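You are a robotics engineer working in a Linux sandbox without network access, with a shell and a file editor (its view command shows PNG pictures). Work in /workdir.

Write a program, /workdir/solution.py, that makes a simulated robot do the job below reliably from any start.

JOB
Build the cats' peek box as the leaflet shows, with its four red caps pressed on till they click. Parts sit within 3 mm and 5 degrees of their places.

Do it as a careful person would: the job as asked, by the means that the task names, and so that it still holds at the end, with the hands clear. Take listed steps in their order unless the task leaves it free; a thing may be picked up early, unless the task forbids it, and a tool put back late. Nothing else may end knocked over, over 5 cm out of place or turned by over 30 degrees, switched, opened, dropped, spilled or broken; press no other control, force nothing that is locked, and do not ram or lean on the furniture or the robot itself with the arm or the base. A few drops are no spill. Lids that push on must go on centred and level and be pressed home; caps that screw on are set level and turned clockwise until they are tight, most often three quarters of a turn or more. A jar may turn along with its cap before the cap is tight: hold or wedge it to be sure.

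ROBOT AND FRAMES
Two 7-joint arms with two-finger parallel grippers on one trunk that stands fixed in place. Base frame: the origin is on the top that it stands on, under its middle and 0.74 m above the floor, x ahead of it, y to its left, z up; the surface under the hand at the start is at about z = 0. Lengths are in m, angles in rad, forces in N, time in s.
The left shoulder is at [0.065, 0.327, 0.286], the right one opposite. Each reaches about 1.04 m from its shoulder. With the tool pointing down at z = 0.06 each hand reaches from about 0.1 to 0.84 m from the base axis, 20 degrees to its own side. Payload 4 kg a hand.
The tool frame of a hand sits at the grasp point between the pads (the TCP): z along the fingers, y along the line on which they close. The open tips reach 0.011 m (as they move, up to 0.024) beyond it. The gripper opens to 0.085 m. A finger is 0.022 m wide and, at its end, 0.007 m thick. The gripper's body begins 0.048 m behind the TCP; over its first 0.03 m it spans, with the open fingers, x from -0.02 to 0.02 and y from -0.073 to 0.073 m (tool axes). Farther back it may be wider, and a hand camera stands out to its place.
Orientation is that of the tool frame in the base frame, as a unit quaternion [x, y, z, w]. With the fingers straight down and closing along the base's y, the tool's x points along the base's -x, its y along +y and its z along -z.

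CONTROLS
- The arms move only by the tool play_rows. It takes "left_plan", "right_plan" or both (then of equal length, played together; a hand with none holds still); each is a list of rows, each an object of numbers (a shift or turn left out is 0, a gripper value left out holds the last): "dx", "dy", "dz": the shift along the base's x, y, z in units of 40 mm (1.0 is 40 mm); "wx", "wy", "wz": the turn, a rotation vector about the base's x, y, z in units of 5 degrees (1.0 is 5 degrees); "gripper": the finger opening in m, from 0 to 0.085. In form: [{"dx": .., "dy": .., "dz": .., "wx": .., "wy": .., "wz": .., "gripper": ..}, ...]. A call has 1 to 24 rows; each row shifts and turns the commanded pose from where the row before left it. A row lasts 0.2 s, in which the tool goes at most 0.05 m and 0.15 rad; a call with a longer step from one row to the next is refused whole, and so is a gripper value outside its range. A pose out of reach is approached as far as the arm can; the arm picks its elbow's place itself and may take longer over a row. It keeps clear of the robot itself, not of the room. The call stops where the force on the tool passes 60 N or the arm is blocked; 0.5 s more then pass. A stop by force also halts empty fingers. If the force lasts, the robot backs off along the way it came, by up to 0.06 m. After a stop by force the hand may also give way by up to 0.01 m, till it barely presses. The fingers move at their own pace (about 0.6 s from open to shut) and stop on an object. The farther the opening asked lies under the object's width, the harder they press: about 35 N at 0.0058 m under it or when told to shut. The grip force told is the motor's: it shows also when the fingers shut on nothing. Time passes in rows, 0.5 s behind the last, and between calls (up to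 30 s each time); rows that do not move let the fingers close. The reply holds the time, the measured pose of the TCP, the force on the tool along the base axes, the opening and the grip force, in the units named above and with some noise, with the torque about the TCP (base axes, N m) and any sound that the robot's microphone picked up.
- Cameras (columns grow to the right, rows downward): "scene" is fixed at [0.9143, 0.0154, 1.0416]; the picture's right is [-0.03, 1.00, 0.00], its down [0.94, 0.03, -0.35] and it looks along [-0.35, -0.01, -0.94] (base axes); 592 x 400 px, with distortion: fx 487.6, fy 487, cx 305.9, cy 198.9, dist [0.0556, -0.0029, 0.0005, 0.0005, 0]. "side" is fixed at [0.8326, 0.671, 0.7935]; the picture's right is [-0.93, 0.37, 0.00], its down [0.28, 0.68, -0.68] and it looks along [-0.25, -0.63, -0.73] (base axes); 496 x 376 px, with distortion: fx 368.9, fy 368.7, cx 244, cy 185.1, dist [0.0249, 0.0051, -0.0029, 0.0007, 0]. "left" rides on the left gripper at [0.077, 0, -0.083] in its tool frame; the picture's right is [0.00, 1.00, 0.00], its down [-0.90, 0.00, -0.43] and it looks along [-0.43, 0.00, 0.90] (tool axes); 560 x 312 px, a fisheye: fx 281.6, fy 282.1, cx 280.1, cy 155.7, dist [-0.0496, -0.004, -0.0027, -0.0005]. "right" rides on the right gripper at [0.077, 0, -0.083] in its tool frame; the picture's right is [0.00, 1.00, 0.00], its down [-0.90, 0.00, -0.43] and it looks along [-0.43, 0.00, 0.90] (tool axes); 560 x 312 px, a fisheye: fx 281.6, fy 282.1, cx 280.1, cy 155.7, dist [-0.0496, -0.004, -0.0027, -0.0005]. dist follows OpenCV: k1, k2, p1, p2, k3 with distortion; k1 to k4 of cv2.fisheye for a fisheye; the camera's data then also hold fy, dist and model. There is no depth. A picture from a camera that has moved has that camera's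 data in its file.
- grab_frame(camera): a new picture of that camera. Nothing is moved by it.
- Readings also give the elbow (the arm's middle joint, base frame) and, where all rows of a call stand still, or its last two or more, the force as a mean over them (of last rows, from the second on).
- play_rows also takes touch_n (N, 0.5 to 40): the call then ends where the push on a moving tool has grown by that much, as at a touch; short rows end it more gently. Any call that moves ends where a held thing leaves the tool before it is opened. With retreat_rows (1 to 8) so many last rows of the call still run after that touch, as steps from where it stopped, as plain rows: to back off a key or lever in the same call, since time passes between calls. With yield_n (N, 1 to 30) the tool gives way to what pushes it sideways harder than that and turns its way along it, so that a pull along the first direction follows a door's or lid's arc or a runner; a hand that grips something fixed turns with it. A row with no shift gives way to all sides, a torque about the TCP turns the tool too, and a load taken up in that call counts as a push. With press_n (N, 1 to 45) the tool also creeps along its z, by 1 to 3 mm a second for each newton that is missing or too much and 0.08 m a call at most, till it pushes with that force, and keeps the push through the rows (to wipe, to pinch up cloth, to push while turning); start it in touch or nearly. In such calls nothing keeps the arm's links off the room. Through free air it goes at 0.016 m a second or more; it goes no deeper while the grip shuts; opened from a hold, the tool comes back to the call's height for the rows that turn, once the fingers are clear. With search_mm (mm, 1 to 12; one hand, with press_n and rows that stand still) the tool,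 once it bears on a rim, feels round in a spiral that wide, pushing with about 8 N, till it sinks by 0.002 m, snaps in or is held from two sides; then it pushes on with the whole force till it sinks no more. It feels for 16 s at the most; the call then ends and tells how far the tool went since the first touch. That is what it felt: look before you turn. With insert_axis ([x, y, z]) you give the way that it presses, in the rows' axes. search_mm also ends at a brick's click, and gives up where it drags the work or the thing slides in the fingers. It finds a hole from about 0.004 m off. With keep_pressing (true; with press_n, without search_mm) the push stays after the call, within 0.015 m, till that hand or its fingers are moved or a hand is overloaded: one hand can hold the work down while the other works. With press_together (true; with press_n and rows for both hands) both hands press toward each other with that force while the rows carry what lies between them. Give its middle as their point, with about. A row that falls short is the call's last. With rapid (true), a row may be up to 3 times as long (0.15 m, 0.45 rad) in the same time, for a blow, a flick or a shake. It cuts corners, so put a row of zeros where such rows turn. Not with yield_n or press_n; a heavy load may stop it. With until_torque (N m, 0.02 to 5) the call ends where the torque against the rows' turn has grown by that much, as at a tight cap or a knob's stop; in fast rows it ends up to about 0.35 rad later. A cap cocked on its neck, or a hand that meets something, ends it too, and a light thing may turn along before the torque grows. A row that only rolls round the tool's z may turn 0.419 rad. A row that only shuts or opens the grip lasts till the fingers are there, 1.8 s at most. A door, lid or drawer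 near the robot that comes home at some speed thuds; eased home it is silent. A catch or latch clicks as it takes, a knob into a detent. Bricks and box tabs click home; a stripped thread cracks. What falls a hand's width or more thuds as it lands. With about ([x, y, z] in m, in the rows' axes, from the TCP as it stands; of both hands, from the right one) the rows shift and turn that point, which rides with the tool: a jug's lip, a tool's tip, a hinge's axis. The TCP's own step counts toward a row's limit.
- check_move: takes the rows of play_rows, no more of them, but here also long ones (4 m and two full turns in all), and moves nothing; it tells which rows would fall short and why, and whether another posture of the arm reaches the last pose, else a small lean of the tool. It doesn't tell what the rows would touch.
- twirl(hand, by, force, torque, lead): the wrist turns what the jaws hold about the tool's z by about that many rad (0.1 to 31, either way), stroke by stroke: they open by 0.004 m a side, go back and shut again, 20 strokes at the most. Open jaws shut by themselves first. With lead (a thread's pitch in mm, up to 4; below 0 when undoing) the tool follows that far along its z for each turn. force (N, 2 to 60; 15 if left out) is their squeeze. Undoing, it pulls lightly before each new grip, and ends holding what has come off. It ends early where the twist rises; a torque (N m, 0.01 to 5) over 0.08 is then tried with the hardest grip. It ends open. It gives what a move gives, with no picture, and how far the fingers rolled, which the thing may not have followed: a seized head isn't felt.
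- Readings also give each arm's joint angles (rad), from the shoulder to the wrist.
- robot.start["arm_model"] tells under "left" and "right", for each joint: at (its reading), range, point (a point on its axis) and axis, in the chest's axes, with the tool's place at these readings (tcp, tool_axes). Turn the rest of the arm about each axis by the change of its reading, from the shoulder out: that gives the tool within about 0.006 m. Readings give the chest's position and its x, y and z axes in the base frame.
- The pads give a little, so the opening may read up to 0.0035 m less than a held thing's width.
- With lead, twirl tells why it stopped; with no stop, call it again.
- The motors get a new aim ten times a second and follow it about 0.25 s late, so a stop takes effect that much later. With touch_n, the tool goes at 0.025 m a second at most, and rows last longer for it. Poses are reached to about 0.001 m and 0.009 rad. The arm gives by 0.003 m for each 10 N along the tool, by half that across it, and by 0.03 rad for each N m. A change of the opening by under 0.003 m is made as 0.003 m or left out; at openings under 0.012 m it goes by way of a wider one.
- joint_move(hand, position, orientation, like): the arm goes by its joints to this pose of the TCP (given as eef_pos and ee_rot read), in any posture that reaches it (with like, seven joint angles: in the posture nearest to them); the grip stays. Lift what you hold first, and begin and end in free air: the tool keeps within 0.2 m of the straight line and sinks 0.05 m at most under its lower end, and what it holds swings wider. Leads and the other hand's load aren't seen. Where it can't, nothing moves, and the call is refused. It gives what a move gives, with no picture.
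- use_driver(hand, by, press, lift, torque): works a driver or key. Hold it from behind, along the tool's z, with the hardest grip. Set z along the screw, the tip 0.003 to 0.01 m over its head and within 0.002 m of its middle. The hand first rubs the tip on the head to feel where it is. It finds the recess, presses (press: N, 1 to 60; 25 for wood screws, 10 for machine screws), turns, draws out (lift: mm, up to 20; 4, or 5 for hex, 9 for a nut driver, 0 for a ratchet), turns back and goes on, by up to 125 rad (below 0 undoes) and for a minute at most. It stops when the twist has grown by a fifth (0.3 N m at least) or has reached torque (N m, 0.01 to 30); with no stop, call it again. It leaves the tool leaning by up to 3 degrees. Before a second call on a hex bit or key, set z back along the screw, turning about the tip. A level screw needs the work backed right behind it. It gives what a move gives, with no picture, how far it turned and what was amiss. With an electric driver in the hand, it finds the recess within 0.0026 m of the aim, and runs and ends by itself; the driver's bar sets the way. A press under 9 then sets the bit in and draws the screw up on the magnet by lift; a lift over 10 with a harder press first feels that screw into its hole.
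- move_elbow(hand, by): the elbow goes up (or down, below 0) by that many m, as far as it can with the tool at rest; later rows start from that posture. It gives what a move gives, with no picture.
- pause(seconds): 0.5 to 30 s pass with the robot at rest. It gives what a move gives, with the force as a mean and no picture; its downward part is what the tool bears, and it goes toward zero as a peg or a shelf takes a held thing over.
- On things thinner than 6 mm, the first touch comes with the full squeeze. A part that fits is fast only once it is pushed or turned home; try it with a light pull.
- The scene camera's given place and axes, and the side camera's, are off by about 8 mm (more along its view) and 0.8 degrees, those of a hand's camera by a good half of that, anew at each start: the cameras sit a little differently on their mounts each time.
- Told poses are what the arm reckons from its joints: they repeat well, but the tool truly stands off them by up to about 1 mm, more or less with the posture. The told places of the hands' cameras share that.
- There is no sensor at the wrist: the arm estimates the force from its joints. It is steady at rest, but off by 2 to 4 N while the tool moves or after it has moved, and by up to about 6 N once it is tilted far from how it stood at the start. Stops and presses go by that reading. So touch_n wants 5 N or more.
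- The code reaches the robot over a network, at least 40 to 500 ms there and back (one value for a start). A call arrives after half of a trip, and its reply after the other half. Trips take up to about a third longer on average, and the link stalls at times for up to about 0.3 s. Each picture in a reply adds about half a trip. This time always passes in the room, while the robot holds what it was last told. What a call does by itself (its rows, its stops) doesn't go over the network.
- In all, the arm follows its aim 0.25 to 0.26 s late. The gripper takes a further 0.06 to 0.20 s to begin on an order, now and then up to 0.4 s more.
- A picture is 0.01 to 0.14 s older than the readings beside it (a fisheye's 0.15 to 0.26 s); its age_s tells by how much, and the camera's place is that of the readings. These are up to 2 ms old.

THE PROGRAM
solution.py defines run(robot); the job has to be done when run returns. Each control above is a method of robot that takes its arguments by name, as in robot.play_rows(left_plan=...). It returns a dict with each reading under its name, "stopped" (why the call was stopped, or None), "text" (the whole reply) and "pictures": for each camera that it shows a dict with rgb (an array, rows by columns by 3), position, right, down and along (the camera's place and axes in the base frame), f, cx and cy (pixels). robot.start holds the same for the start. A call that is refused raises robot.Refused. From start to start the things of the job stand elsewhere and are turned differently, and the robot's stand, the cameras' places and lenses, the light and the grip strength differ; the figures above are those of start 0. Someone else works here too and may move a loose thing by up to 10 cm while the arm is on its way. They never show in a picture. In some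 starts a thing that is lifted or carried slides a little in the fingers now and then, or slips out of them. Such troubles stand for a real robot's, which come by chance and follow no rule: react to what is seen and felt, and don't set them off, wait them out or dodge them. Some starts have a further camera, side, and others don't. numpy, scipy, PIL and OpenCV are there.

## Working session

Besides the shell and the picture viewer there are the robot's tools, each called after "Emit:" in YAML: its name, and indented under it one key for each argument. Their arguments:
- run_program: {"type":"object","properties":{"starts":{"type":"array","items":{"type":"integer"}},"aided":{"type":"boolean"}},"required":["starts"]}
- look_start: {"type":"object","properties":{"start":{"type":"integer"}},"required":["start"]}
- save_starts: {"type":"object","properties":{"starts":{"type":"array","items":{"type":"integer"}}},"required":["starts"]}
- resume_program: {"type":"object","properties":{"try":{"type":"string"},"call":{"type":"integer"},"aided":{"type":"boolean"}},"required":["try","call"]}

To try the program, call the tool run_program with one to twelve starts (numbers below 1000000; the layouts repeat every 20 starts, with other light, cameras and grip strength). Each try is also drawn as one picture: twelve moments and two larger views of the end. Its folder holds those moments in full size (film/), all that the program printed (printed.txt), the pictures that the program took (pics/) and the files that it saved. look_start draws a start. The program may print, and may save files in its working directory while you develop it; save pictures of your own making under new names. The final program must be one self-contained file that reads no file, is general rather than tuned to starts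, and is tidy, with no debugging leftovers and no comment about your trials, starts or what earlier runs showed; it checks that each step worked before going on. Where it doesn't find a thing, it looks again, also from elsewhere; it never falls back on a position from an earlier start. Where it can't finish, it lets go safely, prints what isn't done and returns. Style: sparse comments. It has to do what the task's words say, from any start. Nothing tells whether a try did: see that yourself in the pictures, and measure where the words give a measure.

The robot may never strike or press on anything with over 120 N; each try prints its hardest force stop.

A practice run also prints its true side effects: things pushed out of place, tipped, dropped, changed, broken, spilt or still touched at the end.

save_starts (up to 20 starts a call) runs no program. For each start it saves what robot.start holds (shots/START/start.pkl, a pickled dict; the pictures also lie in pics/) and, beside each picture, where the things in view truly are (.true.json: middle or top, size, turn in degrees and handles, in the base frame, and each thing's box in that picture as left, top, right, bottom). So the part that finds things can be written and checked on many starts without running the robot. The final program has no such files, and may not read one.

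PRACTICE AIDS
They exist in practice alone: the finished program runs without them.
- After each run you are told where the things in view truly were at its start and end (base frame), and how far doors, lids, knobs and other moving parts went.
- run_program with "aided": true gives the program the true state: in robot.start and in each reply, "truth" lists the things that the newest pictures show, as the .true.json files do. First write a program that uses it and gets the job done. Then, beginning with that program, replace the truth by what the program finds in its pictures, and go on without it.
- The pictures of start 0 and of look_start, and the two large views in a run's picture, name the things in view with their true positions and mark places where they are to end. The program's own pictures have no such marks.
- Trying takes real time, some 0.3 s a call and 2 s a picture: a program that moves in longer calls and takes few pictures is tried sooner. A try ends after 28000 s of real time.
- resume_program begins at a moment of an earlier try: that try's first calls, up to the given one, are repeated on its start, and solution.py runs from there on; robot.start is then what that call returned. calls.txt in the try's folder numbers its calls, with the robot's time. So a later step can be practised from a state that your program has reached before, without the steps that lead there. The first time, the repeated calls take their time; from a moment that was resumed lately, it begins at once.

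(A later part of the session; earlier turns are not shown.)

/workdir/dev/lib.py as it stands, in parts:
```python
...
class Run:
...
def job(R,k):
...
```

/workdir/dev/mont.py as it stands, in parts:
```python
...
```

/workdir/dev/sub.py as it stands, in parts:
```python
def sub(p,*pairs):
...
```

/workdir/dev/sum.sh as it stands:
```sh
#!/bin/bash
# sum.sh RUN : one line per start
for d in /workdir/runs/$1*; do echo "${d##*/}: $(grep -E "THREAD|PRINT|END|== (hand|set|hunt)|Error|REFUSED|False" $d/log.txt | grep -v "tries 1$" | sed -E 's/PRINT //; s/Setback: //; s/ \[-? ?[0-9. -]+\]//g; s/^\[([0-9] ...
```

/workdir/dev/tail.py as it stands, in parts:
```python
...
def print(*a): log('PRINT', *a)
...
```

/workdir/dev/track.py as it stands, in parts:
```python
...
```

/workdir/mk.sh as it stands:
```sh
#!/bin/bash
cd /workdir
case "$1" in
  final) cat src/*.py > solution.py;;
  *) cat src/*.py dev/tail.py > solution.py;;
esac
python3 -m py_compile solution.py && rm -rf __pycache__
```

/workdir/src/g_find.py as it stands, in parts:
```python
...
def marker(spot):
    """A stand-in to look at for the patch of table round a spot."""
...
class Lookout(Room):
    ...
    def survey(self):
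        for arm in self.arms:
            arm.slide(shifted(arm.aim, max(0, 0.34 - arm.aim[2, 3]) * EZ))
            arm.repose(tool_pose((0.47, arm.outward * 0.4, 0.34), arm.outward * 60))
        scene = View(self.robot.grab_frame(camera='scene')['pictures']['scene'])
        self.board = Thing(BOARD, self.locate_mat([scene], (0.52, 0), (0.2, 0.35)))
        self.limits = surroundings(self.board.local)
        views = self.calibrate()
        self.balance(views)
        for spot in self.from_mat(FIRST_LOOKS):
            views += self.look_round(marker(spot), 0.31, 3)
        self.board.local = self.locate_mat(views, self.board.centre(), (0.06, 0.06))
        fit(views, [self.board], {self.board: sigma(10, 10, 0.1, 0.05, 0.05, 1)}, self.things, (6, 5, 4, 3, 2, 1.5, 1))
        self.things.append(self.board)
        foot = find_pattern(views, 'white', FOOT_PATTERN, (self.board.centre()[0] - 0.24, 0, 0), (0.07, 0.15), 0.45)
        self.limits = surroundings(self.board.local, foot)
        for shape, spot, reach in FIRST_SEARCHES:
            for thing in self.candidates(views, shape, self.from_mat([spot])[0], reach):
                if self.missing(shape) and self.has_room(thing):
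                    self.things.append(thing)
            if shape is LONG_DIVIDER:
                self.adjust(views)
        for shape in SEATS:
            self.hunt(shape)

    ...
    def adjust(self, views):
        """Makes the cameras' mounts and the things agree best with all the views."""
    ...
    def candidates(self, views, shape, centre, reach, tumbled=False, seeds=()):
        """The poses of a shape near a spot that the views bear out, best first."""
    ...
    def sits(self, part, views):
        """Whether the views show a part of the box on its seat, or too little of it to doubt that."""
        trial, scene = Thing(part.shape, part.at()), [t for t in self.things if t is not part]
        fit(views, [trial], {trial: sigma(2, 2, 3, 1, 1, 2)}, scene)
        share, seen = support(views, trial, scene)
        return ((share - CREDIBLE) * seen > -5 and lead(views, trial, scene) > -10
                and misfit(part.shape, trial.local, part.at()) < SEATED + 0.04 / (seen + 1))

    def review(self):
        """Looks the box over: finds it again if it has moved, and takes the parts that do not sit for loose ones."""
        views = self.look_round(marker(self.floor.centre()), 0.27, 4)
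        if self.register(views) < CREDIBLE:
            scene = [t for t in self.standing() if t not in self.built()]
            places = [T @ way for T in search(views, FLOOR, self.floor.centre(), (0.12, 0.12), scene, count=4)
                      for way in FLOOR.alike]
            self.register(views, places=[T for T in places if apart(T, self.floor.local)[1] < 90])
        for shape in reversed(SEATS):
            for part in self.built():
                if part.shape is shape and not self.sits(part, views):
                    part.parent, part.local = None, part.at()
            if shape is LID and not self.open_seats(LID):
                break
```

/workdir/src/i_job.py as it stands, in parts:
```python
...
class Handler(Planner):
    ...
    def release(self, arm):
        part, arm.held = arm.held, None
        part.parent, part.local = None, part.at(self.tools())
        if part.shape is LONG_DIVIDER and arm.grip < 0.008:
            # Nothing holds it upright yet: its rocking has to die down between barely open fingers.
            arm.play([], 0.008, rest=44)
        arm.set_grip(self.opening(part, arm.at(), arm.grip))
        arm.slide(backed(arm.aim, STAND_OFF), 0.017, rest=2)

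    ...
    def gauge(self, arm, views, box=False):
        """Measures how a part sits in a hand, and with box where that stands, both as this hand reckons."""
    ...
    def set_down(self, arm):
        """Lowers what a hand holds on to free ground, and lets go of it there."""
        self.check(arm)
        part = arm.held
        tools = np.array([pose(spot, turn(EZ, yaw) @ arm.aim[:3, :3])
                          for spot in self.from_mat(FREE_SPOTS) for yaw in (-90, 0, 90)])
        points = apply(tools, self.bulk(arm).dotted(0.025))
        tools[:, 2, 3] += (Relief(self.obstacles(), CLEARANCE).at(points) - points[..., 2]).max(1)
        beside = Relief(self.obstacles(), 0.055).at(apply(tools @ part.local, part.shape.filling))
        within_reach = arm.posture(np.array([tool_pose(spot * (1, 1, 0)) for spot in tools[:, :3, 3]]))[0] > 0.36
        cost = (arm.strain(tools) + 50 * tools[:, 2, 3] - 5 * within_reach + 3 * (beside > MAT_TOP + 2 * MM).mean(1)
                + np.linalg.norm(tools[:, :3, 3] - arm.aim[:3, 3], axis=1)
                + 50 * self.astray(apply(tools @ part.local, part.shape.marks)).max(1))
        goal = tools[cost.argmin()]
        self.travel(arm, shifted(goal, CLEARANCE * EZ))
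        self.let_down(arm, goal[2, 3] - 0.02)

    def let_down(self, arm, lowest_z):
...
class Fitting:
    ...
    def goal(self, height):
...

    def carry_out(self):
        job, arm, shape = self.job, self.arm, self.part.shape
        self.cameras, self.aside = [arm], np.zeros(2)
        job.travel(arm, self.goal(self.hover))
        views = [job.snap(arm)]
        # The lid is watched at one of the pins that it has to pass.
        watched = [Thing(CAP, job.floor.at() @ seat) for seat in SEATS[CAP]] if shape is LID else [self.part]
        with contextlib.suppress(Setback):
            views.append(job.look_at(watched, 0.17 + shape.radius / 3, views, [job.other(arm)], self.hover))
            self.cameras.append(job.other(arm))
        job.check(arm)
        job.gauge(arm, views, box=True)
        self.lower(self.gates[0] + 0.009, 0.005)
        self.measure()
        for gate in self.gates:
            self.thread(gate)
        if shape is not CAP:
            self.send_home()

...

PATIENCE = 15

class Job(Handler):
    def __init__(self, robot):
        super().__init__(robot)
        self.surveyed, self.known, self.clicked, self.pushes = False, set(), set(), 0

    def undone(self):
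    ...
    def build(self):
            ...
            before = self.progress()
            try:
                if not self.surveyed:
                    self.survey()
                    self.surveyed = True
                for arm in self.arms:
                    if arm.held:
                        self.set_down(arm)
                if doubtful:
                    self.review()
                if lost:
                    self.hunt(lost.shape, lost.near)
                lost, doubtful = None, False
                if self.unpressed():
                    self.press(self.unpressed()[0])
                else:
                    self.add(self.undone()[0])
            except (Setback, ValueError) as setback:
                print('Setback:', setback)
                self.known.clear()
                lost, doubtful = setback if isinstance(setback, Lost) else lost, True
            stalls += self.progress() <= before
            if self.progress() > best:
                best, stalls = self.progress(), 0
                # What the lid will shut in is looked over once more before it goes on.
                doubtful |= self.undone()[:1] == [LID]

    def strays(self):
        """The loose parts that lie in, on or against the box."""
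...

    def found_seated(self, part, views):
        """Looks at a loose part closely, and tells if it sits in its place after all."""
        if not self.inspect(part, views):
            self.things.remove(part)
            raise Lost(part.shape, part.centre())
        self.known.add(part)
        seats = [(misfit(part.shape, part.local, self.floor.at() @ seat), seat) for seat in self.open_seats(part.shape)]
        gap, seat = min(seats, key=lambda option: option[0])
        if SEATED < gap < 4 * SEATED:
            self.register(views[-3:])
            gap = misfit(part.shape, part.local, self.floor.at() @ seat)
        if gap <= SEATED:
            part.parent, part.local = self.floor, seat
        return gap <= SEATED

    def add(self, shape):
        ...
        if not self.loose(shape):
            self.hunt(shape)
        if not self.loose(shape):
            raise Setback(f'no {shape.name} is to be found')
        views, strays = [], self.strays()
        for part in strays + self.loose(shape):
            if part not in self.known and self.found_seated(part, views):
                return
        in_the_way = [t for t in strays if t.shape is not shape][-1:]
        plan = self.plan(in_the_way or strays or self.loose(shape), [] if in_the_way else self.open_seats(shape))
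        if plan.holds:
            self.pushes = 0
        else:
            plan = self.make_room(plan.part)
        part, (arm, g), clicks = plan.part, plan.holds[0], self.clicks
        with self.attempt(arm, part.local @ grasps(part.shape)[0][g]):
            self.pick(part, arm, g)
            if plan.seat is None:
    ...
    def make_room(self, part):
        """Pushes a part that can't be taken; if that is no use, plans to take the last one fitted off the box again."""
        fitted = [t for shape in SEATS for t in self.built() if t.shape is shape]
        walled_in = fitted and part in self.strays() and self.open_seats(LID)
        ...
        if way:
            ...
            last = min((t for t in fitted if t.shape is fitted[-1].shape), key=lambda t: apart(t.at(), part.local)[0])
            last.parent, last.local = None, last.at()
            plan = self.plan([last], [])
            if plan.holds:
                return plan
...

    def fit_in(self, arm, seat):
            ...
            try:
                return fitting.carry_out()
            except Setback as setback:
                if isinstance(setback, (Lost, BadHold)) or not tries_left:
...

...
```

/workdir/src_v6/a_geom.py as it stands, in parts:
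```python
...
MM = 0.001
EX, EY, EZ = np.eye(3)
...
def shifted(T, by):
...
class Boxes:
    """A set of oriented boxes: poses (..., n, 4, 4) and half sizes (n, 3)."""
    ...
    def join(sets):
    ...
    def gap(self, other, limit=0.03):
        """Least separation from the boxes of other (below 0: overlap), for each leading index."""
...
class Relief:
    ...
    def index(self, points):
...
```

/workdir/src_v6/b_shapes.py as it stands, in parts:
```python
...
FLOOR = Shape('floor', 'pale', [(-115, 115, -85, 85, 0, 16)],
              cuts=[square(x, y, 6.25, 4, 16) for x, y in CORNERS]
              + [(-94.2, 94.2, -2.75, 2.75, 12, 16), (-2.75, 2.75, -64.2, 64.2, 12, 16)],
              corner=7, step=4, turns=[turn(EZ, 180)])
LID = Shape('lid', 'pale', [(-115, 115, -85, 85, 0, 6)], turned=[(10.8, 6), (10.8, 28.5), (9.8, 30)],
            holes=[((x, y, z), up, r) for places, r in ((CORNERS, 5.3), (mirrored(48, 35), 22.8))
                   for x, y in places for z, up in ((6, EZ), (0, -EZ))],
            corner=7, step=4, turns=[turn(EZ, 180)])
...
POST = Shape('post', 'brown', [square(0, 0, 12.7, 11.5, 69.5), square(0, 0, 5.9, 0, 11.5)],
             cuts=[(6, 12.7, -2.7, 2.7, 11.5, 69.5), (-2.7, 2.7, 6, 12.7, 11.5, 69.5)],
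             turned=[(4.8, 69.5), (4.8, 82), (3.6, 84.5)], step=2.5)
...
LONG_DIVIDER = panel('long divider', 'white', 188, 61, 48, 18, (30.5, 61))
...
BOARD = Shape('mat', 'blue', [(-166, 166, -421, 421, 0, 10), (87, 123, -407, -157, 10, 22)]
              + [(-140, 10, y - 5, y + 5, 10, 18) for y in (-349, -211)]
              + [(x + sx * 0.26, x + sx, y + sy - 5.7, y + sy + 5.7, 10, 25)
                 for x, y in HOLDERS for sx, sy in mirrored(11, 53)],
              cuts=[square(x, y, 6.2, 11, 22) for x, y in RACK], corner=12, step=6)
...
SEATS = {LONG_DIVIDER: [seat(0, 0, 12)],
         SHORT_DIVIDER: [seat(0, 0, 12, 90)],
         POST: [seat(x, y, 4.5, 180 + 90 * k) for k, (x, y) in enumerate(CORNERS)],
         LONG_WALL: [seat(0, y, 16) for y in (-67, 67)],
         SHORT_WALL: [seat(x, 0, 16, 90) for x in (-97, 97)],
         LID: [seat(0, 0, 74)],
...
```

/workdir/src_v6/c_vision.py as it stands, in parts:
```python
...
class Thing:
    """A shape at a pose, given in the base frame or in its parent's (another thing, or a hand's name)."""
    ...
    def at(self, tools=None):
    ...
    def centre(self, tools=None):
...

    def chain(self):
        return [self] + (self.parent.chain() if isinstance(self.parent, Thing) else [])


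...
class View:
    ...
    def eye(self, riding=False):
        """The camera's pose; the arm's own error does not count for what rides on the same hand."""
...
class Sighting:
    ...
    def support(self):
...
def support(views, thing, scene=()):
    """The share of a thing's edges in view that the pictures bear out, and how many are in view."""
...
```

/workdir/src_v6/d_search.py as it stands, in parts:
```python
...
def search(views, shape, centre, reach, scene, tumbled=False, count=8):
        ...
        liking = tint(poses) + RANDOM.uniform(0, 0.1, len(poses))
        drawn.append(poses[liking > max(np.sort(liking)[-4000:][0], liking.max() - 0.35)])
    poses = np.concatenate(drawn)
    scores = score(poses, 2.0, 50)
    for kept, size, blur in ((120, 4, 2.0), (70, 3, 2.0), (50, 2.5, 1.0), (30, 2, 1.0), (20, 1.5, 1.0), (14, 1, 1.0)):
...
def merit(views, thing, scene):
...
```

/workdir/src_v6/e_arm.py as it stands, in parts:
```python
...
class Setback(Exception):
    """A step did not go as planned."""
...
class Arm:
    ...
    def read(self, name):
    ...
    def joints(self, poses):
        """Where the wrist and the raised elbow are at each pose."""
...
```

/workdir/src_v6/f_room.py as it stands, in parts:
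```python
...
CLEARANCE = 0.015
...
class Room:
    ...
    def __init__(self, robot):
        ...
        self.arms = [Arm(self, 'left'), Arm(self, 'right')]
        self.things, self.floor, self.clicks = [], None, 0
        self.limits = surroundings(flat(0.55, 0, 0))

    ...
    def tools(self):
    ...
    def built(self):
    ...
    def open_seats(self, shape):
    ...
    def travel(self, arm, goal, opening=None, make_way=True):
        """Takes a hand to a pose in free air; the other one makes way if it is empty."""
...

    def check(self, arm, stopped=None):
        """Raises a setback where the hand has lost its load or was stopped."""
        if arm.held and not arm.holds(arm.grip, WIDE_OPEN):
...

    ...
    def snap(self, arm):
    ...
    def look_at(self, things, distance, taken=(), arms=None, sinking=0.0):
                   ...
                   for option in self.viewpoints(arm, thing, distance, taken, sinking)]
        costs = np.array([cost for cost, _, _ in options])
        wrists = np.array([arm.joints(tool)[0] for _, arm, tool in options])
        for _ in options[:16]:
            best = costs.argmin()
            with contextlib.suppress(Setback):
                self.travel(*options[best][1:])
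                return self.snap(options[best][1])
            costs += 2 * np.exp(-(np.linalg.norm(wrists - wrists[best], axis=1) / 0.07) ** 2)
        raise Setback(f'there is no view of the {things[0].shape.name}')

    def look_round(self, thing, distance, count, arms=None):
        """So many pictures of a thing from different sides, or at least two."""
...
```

```bash
cd /workdir; python3 - <<'E'
exec(open('dev/sub.py').read())
sub('src/f_room.py',
("""        self.things, self.floor, self.clicks = [], None, 0
""","""        self.things, self.floor, self.clicks, self.clicked = [], None, 0, set()
"""),
("""    def check(self, arm, stopped=None):
""","""    def travel_to_any(self, options, purpose):
        \"\"\"Goes to the cheapest of some (cost, arm, pose) options that can be reached, and gives its arm.\"\"\"
        costs = np.array([cost for cost, _, _ in options])
        wrists = np.array([arm.joints(tool)[0] for _, arm, tool in options])
        for _ in options[:16]:
            best = costs.argmin()
            try:
                self.travel(*options[best][1:])
                return options[best][1]
            except Lost:
                raise
            except Setback:
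                costs += 2 * np.exp(-(np.linalg.norm(wrists - wrists[best], axis=1) / 0.07) ** 2)
        raise Setback(f'there is no way to {purpose}')

    def check(self, arm, stopped=None):
"""),
("""        costs = np.array([cost for cost, _, _ in options])
        wrists = np.array([arm.joints(tool)[0] for _, arm, tool in options])
        for _ in options[:16]:
            best = costs.argmin()
            with contextlib.suppress(Setback):
                self.travel(*options[best][1:])
                return self.snap(options[best][1])
            costs += 2 * np.exp(-(np.linalg.norm(wrists - wrists[best], axis=1) / 0.07) ** 2)
        raise Setback(f'there is no view of the {things[0].shape.name}')
""","""        return self.snap(self.travel_to_any(options, f'see the {things[0].shape.name}'))
"""))
sub('src/g_find.py',
("""            views += self.look_round(marker(spot), 0.31, 3)
""","""            views += self.look_round(marker(spot), 0.31, 3)
        self.adjust(views)
"""),
("""        trial, scene = Thing(part.shape, part.at()), [t for t in self.things if t is not part]
""","""        if part in self.clicked or part.shape is LID and self.clicked:
            return True
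        trial, scene = Thing(part.shape, part.at()), [t for t in self.things if t is not part]
"""),
("""    def review(self):
""","""    def check_box(self, views):
        if any(merit(views, part, self.things) < -12 for part in self.built()):
            raise Setback('a part of the box looks out of place')

    def review(self):
"""))
sub('src/i_job.py',
("""        goal = tools[cost.argmin()]
        self.travel(arm, shifted(goal, CLEARANCE * EZ))
        self.let_down(arm, goal[2, 3] - 0.02)
""","""        options = [(c, arm, shifted(tool, CLEARANCE * EZ)) for c, tool in zip(cost, tools) if c < np.inf]
        self.travel_to_any(options, f'put the {part.shape.name} down')
        self.let_down(arm, arm.aim[2, 3] - CLEARANCE - 0.02)
"""),
("""    def carry_out(self):
""","""    def carry_out(self, reviewed):
"""),
("""        job.gauge(arm, views, box=True)
""","""        job.gauge(arm, views, box=True)
        if not reviewed:
            job.check_box(views)
"""),
("PATIENCE = 15","PATIENCE = 20"),
("""        self.surveyed, self.known, self.clicked, self.pushes = False, set(), set(), 0
""","""        self.surveyed, self.known, self.pushes = False, set(), 0
"""),
("""                if doubtful:
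                    self.review()
""","""                if doubtful:
                    self.known.clear()
                    self.review()
"""),
("""                print('Setback:', setback)
                self.known.clear()
""","""                print('Setback:', setback)
"""),
("""    def found_seated(self, part, views):
""","""    def hindrances(self, shape):
        \"\"\"What has to come off the box before a shape goes on: strays, and later parts against its open seats.\"\"\"
        steps = list(SEATS)
        seats = Boxes.join(shape.hull.at(self.floor.at() @ seat) for seat in self.open_seats(shape))
        later = [t for t in self.built() if t.shape in steps[steps.index(shape) + 1:]]
        found = [t for t in later if t.shape.hull.at(t.at()).gap(seats) < 2 * MM]
        return sorted(found + [t for t in self.strays() if t.shape is not shape], key=lambda t: steps.index(t.shape))

    def found_seated(self, part, views):
"""),
("""        in_the_way = [t for t in strays if t.shape is not shape][-1:]
""","""        in_the_way = [t.loosened() for t in self.hindrances(shape)[-1:]]
"""),
("""            last.parent, last.local = None, last.at()
            plan = self.plan([last], [])
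""","""            plan = self.plan([last.loosened()], [])
"""),
("""                return fitting.carry_out()
""","""                return fitting.carry_out(reviewed=tries_left < 2)
"""),
("""            part.parent, part.local = None, part.at()
            self.known.discard(part)
""","""            self.known.discard(part.loosened())
        self.check_box(views)
"""),
("""        part, arm.held = arm.held, None
        part.parent, part.local = None, part.at(self.tools())
""","""        part, arm.held = arm.held.loosened(self.tools()), None
"""))
sub('src/g_find.py',
("""                    part.parent, part.local = None, part.at()
""","""                    part.loosened()
"""))
sub('src/c_vision.py',
("""    def chain(self):
""","""    def loosened(self, tools=None):
        self.parent, self.local = None, self.at(tools)
        return self

    def chain(self):
"""))
E
sed -i 's/loosened(/loosen(/' src/*.py; grep -n "loosen" src/*.py; awk 'length>120' src/*.py; python3 dev/resume.py 028_start310 80; grep -n "== review" runs/028_start310/log.txt | head -2
```

```text
src/c_vision.py:30:    def loosen(self, tools=None):
src/g_find.py:240:                    part.loosen()
src/i_job.py:59:        part, arm.held = arm.held.loosen(self.tools()), None
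src/i_job.py:326:        in_the_way = [t.loosen() for t in self.hindrances(shape)[-1:]]
src/i_job.py:357:            plan = self.plan([last.loosen()], [])
src/i_job.py:392:            self.known.discard(part.loosen())
resume 028_start310 call 411
278:[559 1192] == review  #115
295:[580 1252] == review  #128
```

```bash
cd /workdir; python3 dev/resume.py 028_start310 115
```

```text
resume 028_start310 call 557
```

Emit:
resume_program:
  try: "028_start310"
  call: 557
  aided: true

```text
start 310: the program ran to its end; ended at 3171 s after 886 calls; force stops 0; side effects: none; picture: runs/029_start310/film.png
truly, at the start (base frame, m): corner post middle [0.585, -0.322, 0.052], turned -169.0 degrees; corner post middle [0.635, -0.239, 0.053], turned 90.0 degrees; corner post middle [0.602, -0.367, 0.042], turned -103.0 degrees; corner post middle [0.635, -0.107, 0.053], turned -180.0 degrees; long wall middle [0.455, 0.355, 0.038], turned 90.0 degrees; short wall middle [0.555, 0.355, 0.039], turned 90.0 degrees; long wall middle [0.405, 0.355, 0.038], turned 90.0 degrees; short wall middle [0.505, 0.355, 0.039], turned 90.0 degrees; long divider middle [0.655, 0.355, 0.04], turned 90.0 degrees; short divider middle [0.605, 0.355, 0.041], turned 90.0 degrees; peek box lid middle [0.465, -0.205, 0.033], turned 90.0 degrees; post cap middle [0.687, -0.12, 0.02], turned 57.0 degrees; post cap middle [0.482, 0.235, 0.02], turned -149.0 degrees; post cap middle [0.67, 0.076, 0.02], turned 137.0 degrees; post cap middle [0.648, 0.17, 0.02], turned 90.0 degrees; peek box floor middle [0.5, 0.08, 0.018], turned 90.0 degrees
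truly, at the end (base frame, m): corner post middle [0.563, -0.016, 0.057], turned 88.0 degrees; corner post middle [0.569, 0.178, 0.057], turned 179.0 degrees; corner post middle [0.429, -0.012, 0.057], turned -1.0 degrees; corner post middle [0.434, 0.182, 0.057], turned -91.0 degrees; long wall middle [0.432, 0.085, 0.054], turned -92.0 degrees; short wall middle [0.501, 0.18, 0.055], turned -2.0 degrees; long wall middle [0.566, 0.081, 0.055], turned -92.0 degrees; short wall middle [0.496, -0.014, 0.055], turned 178.0 degrees; long divider middle [0.499, 0.083, 0.052], turned -92.0 degrees; short divider middle [0.499, 0.083, 0.053], turned -2.0 degrees; peek box lid middle [0.499, 0.083, 0.099], turned -92.0 degrees; post cap middle [0.687, -0.12, 0.02], turned 57.0 degrees; post cap middle [0.482, 0.235, 0.02], turned -149.0 degrees; post cap middle [0.67, 0.076, 0.02], turned 137.0 degrees; post cap middle [0.614, 0.243, 0.02], turned 92.0 degrees; tea towel middle [0.75, -0.701, 0.142], its own corners [[0.917, -0.815, 0.14], [0.915, -0.811, 0.142], [0.909, -0.812, 0.143], [0.904, -0.812, 0.146]], 27% lying open
```

```bash
cd /workdir; dev/sum.sh 029 80; echo; tail -25 runs/029_start310/log.txt | cut -c1-250
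```

```text
029_start310: 13 the fingers could not get round the lid|28 sits post False misfit 1.7 lead 5 true[133.6  -3.3   0.3] yaw89.0 t|28 sits post False misfit 1.7 lead 9 true[ 54.6 -35.8 -33.8] yaw-145.0|37 inspect post False +3 0.21 -5 z[-0. -0.  1.] yaw-2 true[133.6  -3.3|37 lost a post|49 == hunt post #27|124 inspect post False +3 0.19 10 z[-0. -0.  1.] yaw178 true[ 54.6 -35|124 lost a post|139 == hunt post #45|200 the short wall has to be laid down and taken anew|200 == set_down  #53|256 the short wall has to be laid down and taken anew|256 == set_down  #66|305 the long wall has to be laid down and taken anew|305 == set_down  #78|323 sits post False misfit 2.7 lead -4 true[ 2.5 -0.1  1.5] yaw-92.0 t|333 inspect post False +3 0.25 -3 z[-0.  0.  1.] yaw-92 true[ 2.5 -0.1|333 lost a post|346 == hunt post #93|407 the long wall has to be laid down and taken anew|407 == set_down  #103|496 == hand_over  #121|546 == hand_over  #131|592 THREAD post 12 tries 2|662 == hand_over  #157|716 THREAD long wall 58 tries 2|883 Stopped: IndexError('index 0 is out of bounds for axis 0 with size|886 Not done: 4 x cap to fit|886 END cpu 255 MB 251|

[831 3044] register 0.8 [-0.1  0.  -0.1  0.1]
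[831 3044] sits short wall True [ 0.   0.   0.3  0.1 -0.1 -0.1] misfit 0.5 [  0.86 208.9 ] lead 197 true[-1.   0.5  0.1] yaw-2.0 tilt0 #194
[831 3044] == add lid #195
[838 3060] inspect lid True +2 0.88 462 [ 466 -205   18] z[-0. -0.  1.] yaw-90 true[-0.6 -0.2 -0.3] yaw90.0 tilt0 #196
[838 3060] PLAN lid 0.0 [ 466 -205   18] z[-0. -0.  1.] yaw-90 seat [ 0.  0. 74.] right [ 0  0 34] z[ 0.  0. -1.] yaw30 lean 0 0 cpu 0.1 #197
[844 3075] take right err [-0.18  0.22 -0.11  0.04 -0.07 -0.16] true[-0.2 -0.2  0. ] yaw90.0 tilt0
[845 3077]    width 0.0217 32.5 [0.9, 0.8, 4.4]
[856 3106] gauge [0.61 0.75 0.71] inhand [-0.5  0.3 -0.4 -0.2 -0.1  0. ] floor [0.2 0.1 0.2 0. ] obs [0.4 0.1 0.2] err [ 0.5 -0.9 33.3  0.1  0.1 -0. ] #198
[857 3110]       lower 24.0 [0. 0.] [ 0.3  0.9 23.7  0.1  0.1 -0. ] [0.9, -1.2, 1.1]
[859 3110] gauge [0.67 0.72 0.7 ] inhand [-0.6  0.3 -0.4 -0.3  0.  -0.1] floor [ 0.3  0.  -0.2 -0.1] obs [1.2 0.2 0.6] err [ 0.1  0.7 23.9  0.2  0.   0.2] #199
[860 3114]       lower 21.0 [0. 0.] [-0.5 -0.3 21.5  0.2  0.   0.2] [0.3, -2.0, 1.6]
[861 3116]       lower 17.5 [0. 0.] [ 0.5 -0.2 17.4 -0.2 -0.4 -0.3] [-0.6, 1.0, 0.4]
[862 3118]       lower 8.0 [0. 0.] [-0.   0.4  8.1 -0.2  0.1 -0.1] [0.6, -0.3, 1.3]
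[864 3118] register 0.69 [ 0.1  0.1 -0.2 -0. ]
[864 3118] gauge [0.76 0.71 0.69] inhand [-0.6  0.3 -0.3 -0.2  0.2  0. ] floor [-0.   0.   0.1  0. ] obs [ 0.4  0.5 -0. ] err [-0.   0.4  7.9 -0.   0.3 -0.2] #200
[864 3118] THREAD lid 15 tries 1
[865 3125]       lower -1.8 [0. 0.] [ 0.3  0.4 -0.   0.1  0.   0.2] [-0.3, 0.9, 3.2]
[867 3125] gauge [0.77 0.79 0.71] inhand [-0.6  0.4 -0.4 -0.2  0.1  0.1] floor [-0.   0.1  0.   0.1] obs [ 0.1  0.1 -0.1] err [ 0.3  0.3 -0.  -0.  -0.1 -0. ] #201
[871 3131] register 0.72 [-0.2  0.1 -0.4 -0.1]
[871 3131] sits lid True [ 0.2  0.4 -0.2  0.1 -0.1  0.1] misfit 0.7 [  0.83 560.47] lead 342 true[-0.4  0.  -0.1] yaw-92.0 tilt0 #202
[871 3131] == add cap #203
[880 3153] inspect cap True +2 0.8 20 [670  76  10] z[-0.  0.  1.] yaw67 true[-0.5 -0.3  0.9] yaw137.0 tilt0 #204
[883 3159] PRINT Stopped: IndexError('index 0 is out of bounds for axis 0 with size 0')
[886 3171] PRINT Not done: 4 x cap to fit
[886 3171] END cpu 255 MB 251
```

View /workdir/runs/029_start310/film.png

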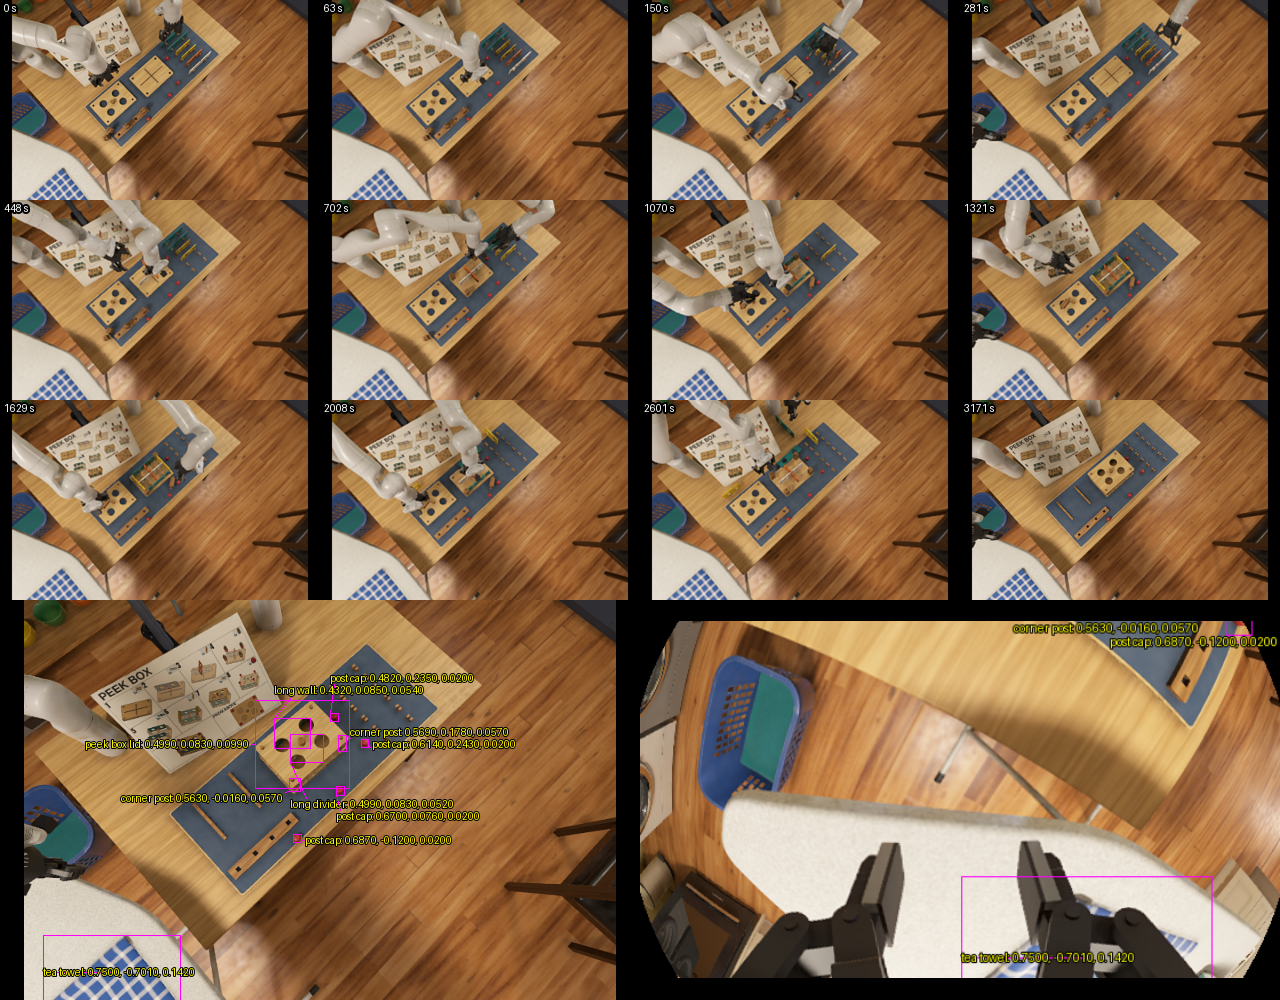

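```bash
cd /workdir; python3 - <<'E'
exec(open('dev/sub.py').read())
sub('src/d_search.py',
("""        drawn.append(poses[liking > max(np.sort(liking)[-4000:][0], liking.max() - 0.35)])
    poses = np.concatenate(drawn)
""","""        if len(poses):
            drawn.append(poses[liking >= max(np.sort(liking)[-4000:][0], liking.max() - 0.35)])
    if not drawn:
        return []
    poses = np.concatenate(drawn)
"""))
sub('src/i_job.py',("except (Setback, ValueError) as setback:","except (Setback, ValueError, IndexError) as setback:"))
E
python3 dev/resume.py 029_start310 203; cat src/a_geom.py | sed -n 95,197p
```

```text
resume 029_start310 call 1426


class Boxes:
    """A set of oriented boxes: poses (..., n, 4, 4) and half sizes (n, 3)."""

    def __init__(self, poses, half):
        self.poses, self.half = np.asarray(poses, float), np.asarray(half, float)

    @staticmethod
    def spans(*spans):
        lo, hi = np.array(spans, float)[:, 0::2] * MM, np.array(spans, float)[:, 1::2] * MM
        return Boxes([pose(c) for c in (lo + hi) / 2], abs(hi - lo) / 2)

    @staticmethod
    def join(sets):
        sets = list(sets)
        return Boxes(np.concatenate([s.poses for s in sets], -3), np.concatenate([s.half for s in sets]))

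    def at(self, T):
        return Boxes(T[..., None, :, :] @ self.poses, self.half)

    def pick(self, which):
        return Boxes(self.poses[..., which, :, :], self.half[which])

    def corners(self):
        signs = np.array(list(itertools.product((-1, 1), repeat=3)))
        return apply(self.poses, signs * self.half[:, None])

    def grown(self, by):
        return Boxes(self.poses, self.half + by)

    def dotted(self, step):
        """Points all over the boxes."""
        grids = [itertools.product(*(np.linspace(-h, h, math.ceil(2 * h / step) + 1) for h in half))
                 for half in self.half]
        return np.concatenate([apply(T, np.array(list(grid))) for T, grid in zip(self.poses, grids)])

    def distance(self, points):
        """Signed distance of each point to the nearest box."""
        best = np.full(points.shape[:-1], np.inf)
        for T, half in zip(self.poses, self.half):
            d = abs((points - T[:3, 3]) @ T[:3, :3]) - half
            best = np.minimum(best, np.linalg.norm(np.maximum(d, 0), axis=-1) + np.minimum(d.max(-1), 0))
        return best

    def hides(self, eye, points, slack):
        """Whether a box lies on the sight line to each point, more than slack before it."""
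        rays = points - eye
        length = np.linalg.norm(rays, axis=-1)
        R = self.poses[:, :3, :3]
        start = np.einsum('nji,nj->ni', R, eye - self.poses[:, :3, 3])[:, None]
        way = (rays / length[:, None]) @ R + 1e-12
        a, b = (-self.half[:, None] - start) / way, (self.half[:, None] - start) / way
        near, far = np.minimum(a, b).max(-1), np.maximum(a, b).min(-1)
        return ((near < far) & (near > 0) & (near < length - slack)).any(0)

    def gap(self, other, limit=0.03):
        """Least separation from the boxes of other (below 0: overlap), for each leading index."""
        poses = self.poses.reshape(-1, len(self.half), 4, 4)
        best = np.full(len(poses), limit)
        local = np.einsum('bji,kabj->kabi', other.poses[:, :3, :3],
                          poses[:, :, None, :3, 3] - other.poses[:, :3, 3])
        rough = np.linalg.norm(np.maximum(abs(local) - other.half, 0), axis=-1)
        k, a, b = np.nonzero(rough - np.linalg.norm(self.half, axis=1)[:, None] < limit)
        t, ha, hb = local[k, a, b], self.half[a], other.half[b]
        R = np.swapaxes(other.poses[b, :3, :3], 1, 2) @ poses[k, a, :3, :3]
        A = abs(R)
        gap = np.maximum((abs(t) - hb - np.einsum('nij,nj->ni', A, ha)).max(1),
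                         (abs(np.einsum('nij,ni->nj', R, t)) - ha - np.einsum('nij,ni->nj', A, hb)).max(1))
        for i, j in itertools.product(range(3), repeat=2):
            i1, i2, j1, j2 = (i + 1) % 3, (i + 2) % 3, (j + 1) % 3, (j + 2) % 3
            size = np.hypot(R[:, i1, j], R[:, i2, j])
            d = (abs(t[:, i2] * R[:, i1, j] - t[:, i1] * R[:, i2, j]) - hb[:, i1] * A[:, i2, j]
                 - hb[:, i2] * A[:, i1, j] - ha[:, j1] * A[:, i, j2] - ha[:, j2] * A[:, i, j1])
            gap = np.where(size > 0.05, np.maximum(gap, d / (size + 1e-9)), gap)
        np.minimum.at(best, k, gap)
        return best.reshape(self.poses.shape[:-3])


class Relief:
    """The height of a set of boxes over the table, spread sideways by a margin."""

    CELL, CORNER, CELLS = 0.003, np.array([-0.2, -1.2]), np.array([450, 800])

    def __init__(self, boxes, margin=0.0):
        self.heights = np.zeros(self.CELLS, np.float32)
        for T, half, corners in zip(boxes.poses, boxes.half + (self.CELL / 4), boxes.corners()):
            (i0, j0), (i1, j1) = self.index(corners.min(0) - self.CELL), self.index(corners.max(0) + self.CELL)
            grid = np.stack(np.meshgrid(np.arange(i0, i1 + 1), np.arange(j0, j1 + 1), indexing='ij'), -1)
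            start = (grid * self.CELL + self.CORNER - T[:2, 3]) @ T[:2, :3]
            a, b = ((side * half - start) / (T[2, :3] + 1e-9) for side in (-1, 1))
            bottom, top = np.minimum(a, b).max(-1), np.maximum(a, b).min(-1)
            patch = self.heights[i0:i1 + 1, j0:j1 + 1]
            np.maximum(patch, np.where(bottom < top, top + T[2, 3] - self.CELL / 4, 0), out=patch)
        size = 2 * round(margin / self.CELL) + 1
        self.heights = cv2.dilate(self.heights, cv2.getStructuringElement(cv2.MORPH_ELLIPSE, (size, size)))

    def index(self, points):
        return np.clip(np.round((points[..., :2] - self.CORNER) / self.CELL).astype(int), 0, self.CELLS - 1)

    def at(self, points):
        index = self.index(points)
        return self.heights[index[..., 0], index[..., 1]]
```

Emit:
resume_program:
  try: "029_start310"
  call: 1426
  aided: true

```text
start 310: the program ran to its end; ended at 11565 s after 3357 calls; force stops 0; side effects: none; picture: runs/030_start310/film.png
truly, at the start (base frame, m): corner post middle [0.585, -0.322, 0.052], turned -169.0 degrees; corner post middle [0.635, -0.239, 0.053], turned 90.0 degrees; corner post middle [0.602, -0.367, 0.042], turned -103.0 degrees; corner post middle [0.635, -0.107, 0.053], turned -180.0 degrees; long wall middle [0.455, 0.355, 0.038], turned 90.0 degrees; short wall middle [0.555, 0.355, 0.039], turned 90.0 degrees; long wall middle [0.405, 0.355, 0.038], turned 90.0 degrees; short wall middle [0.505, 0.355, 0.039], turned 90.0 degrees; long divider middle [0.655, 0.355, 0.04], turned 90.0 degrees; short divider middle [0.605, 0.355, 0.041], turned 90.0 degrees; peek box lid middle [0.465, -0.205, 0.033], turned 90.0 degrees; post cap middle [0.687, -0.12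, 0.02], turned 57.0 degrees; post cap middle [0.482, 0.235, 0.02], turned -149.0 degrees; post cap middle [0.67, 0.076, 0.02], turned 137.0 degrees; post cap middle [0.648, 0.17, 0.02], turned 90.0 degrees; peek box floor middle [0.5, 0.08, 0.018], turned 90.0 degrees
truly, at the end (base frame, m): corner post middle [0.539, -0.033, 0.057], turned 89.0 degrees; corner post middle [0.545, 0.161, 0.057], turned 178.0 degrees; corner post middle [0.622, 0.137, 0.023], turned -142.0 degrees; corner post middle [0.411, 0.165, 0.057], turned -92.0 degrees; long wall middle [0.196, 0.241, 0.003], turned 178.0 degrees; short wall middle [0.352, -0.252, 0.01], turned -90.0 degrees; long wall middle [0.353, 0.16, 0.011], turned 90.0 degrees; short wall middle [0.392, 0.33, 0.021], turned 0.0 degrees; long divider middle [0.479, 0.107, 0.056], turned -112.0 degrees; short divider middle [0.479, 0.106, 0.057], turned -22.0 degrees; peek box lid middle [0.465, -0.21, 0.033], turned 90.0 degrees; post cap middle [0.687, -0.12, 0.02], turned 57.0 degrees; post cap middle [0.482, 0.235, 0.02], turned -149.0 degrees; post cap middle [0.67, 0.076, 0.02], turned 137.0 degrees; post cap middle [0.32, -0.269, 0.014], turned -26.0 degrees; tea towel middle [0.75, -0.701, 0.142], its own corners [[0.917, -0.815, 0.14], [0.915, -0.811, 0.142], [0.909, -0.812, 0.143], [0.904, -0.812, 0.146]], 27% lying open
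```

```bash
cd /workdir; dev/sum.sh 030 170 | sed -E 's/true\[[^|]*//g; s/ #[0-9]+//g'; echo; python3 dev/track.py 030_start310 "" 0 6 | cut -c1-600
```

```text
030_start310: 34 the box is not as it was|49 sits lid False misfit 1.4 lead -106 |49 sits short wall False misfit 2.0 lead 84 |49 sits long wall False misfit 2.5 lead 72 |49 sits long wall False misfit 1.9 lead 87 |49 sits post False misfit 1.6 lead 5 |49 sits short divider False misfit 1.5 lead 0 |49 sits long divider False misfit 5.5 lead 0 |49 the box has come apart|49 == set_down |72 sits short wall False misfit 3.2 lead 85 |72 sits post False misfit 0.6 lead -4 |83 inspect long divider False +3 0.21 0 z[-0.  0.  1.] yaw88 |83 lost a long divider|98 == hunt long divider|253 == hunt long divider|383 no long divider is to be found|396 == hunt long divider|530 no long divider is to be found|544 == hunt long divider|613 inspect short divider False +0 0.15 -4 z[-0.  0.  1.] yaw178 |613 lost a short divider|628 == hunt short divider|667 inspect short divider False +7 0.8 2 z[0. 0. 1.] yaw157 |730 inspect long divider False +7 0.75 3 z[0. 0. 1.] yaw68 |730 lost a long divider|744 == hunt long divider|902 == hunt long divider|1028 no long divider is to be found|1044 == hunt long divider|1181 no long divider is to be found|1194 == hunt long divider|1327 no long divider is to be found|1340 == hunt long divider|1511 inspect long divider False +7 0.76 3 z[0. 0. 1.] yaw-112 |1511 lost a long divider|1526 == hunt long divider|1681 == hunt long divider|1811 no long divider is to be found|1825 == hunt long divider|1953 no long divider is to be found|1967 == hunt long divider|2096 no long divider is to be found|2109 == hunt long divider|2240 no long divider is to be found|2255 == hunt long divider|2383 no long divider is to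 be found|2396 == hunt long divider|2522 no long divider is to be found|2535 == hunt long divider|2661 no long divider is to be found|2674 == hunt long divider|2808 no long divider is to be found|2822 == hunt long divider|2952 no long divider is to be found|2966 == hunt long divider|3022 inspect long divider False +7 0.76 3 z[0. 0. 1.] yaw-112 |3022 lost a long divider|3037 == hunt long divider|3092 inspect long divider False +7 0.77 4 z[0. 0. 1.] yaw68 |3224 == hunt long divider|3353 no long divider is to be found|3357 Not done: 1 x long divider to fit, 1 x short divider to fit, 2 x |3357 END cpu 1118 MB 244|
Traceback (most recent call last):
  File "/workdir/dev/track.py", line 7, in <module>
    cur=sorted((tuple(int(round(c*1000)) for c in t['centre']),t['tilt']) for t in r['truth'] if sys.argv[2] in t['name'])
  File "/workdir/dev/track.py", line 7, in <genexpr>
    cur=sorted((tuple(int(round(c*1000)) for c in t['centre']),t['tilt']) for t in r['truth'] if sys.argv[2] in t['name'])
                                                               ~^^^^^^^^
KeyError: 'tilt'
```

View /workdir/runs/030_start310/film.png

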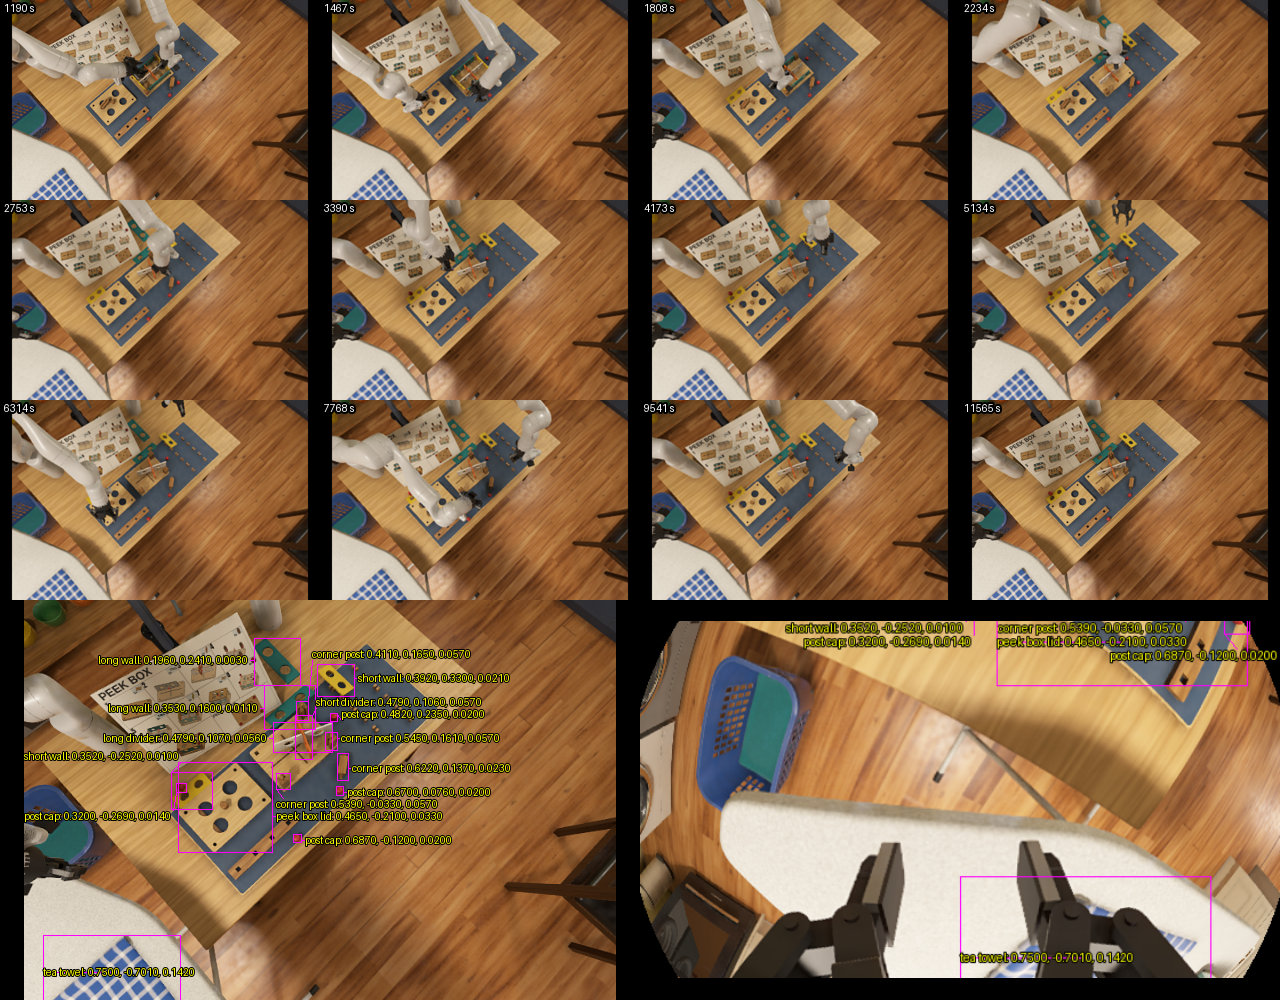

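```bash
cd /workdir; ./mk.sh; cat > /tmp/a.py <<'E'
exec(open('/workdir/dev/lib.py').read())
R=Run('030_start310'); true=np.array([0.479,0.107,0.056]); res=[]
ks=[k for k,d in R.D.items() if d['tag']=='cand' and len(d['views'])==4]
sel=[]
for k in ks:
    eyes=[]
    A=np.zeros((3,3)); b=np.zeros(3)
    for n,side,*_ in R.D[k]['views']:
        p=R.R[n][1]['pictures'][side]; a=np.array(p['along']); M=np.eye(3)-np.outer(a,a); A+=M; b+=M@p['position']
    c=np.linalg.solve(A,b)
    if (abs(c-true)[:2]<0.13).all(): sel.append((k,c))
print(len(ks),len(sel))
for k,c in sel[int(sys.argv[1])::2][:9]:
    J,views=job(R,k)
    if k==sel[0][0]: print([(t.shape.name,np.round(t.centre()*1000).tolist(),t.parent is not None) for t in J.things])
    J.things=[t for t in J.things if t.shape in (FLOOR,BOARD) or t.parent is J.floor and t.shape is POST]
    t0=time.time(); f=J.candidates(views,LONG_DIVIDER,c*(1,1,0),(0.15,0.15),True)
    print(k,c[:2],[(round(float(np.linalg.norm(t.centre()-true))*1000),round(float(support(views,t,J.things)[0]),2)) for t in f],round(time.time()-t0),flush=True)
E
(python3 /tmp/a.py 0 > /tmp/o1 2>&1 &  python3 /tmp/a.py 1 > /tmp/o2 2>&1; wait); cat /tmp/o1 /tmp/o2
```

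```text
191 12
[('floor', [475.0, 66.0, 18.0], False), ('mat', [530.0, 76.0, 13.0], False), ('lid', [475.0, 66.0, 99.0], False), ('long wall', [408.0, 68.0, 54.0], False), ('short wall', [472.0, -31.0, 54.0], False), ('short wall', [478.0, 163.0, 55.0], False), ('short divider', [475.0, 66.0, 52.0], False), ('post', [539.0, -33.0, 57.0], True), ('cap', [671.0, 76.0, 19.0], False), ('cap', [325.0, -270.0, 17.0], False), ('cap', [483.0, 235.0, 18.0], False), ('cap', [687.0, -120.0, 19.0], False), ('post', [545.0, 160.0, 57.0], False), ('post', [405.0, -29.0, 57.0], False), ('post', [411.0, 165.0, 57.0], True), ('long wall', [542.0, 64.0, 54.0], False)]
33 [0.48 0.07] [(1, 0.77)] 5
60 [0.6  0.11] [(1, 0.72), (1, 0.72)] 6
87 [0.48 0.07] [(1, 0.76)] 5
97 [0.48 0.11] [(1, 0.73), (1, 0.73)] 5
167 [0.48 0.11] [(1, 0.77)] 5
313 [0.48 0.11] [(1, 0.74)] 5
191 12
34 [0.48 0.06] [(1, 0.75), (96, 0.54)] 5
85 [0.48 0.06] [(1, 0.76), (1, 0.76)] 6
96 [0.48 0.11] [(0, 0.74)] 5
166 [0.48 0.11] [(1, 0.74)] 5
221 [0.6  0.09] [(1, 0.72), (97, 0.55)] 4
314 [0.48 0.11] [(1, 0.75)] 5
```

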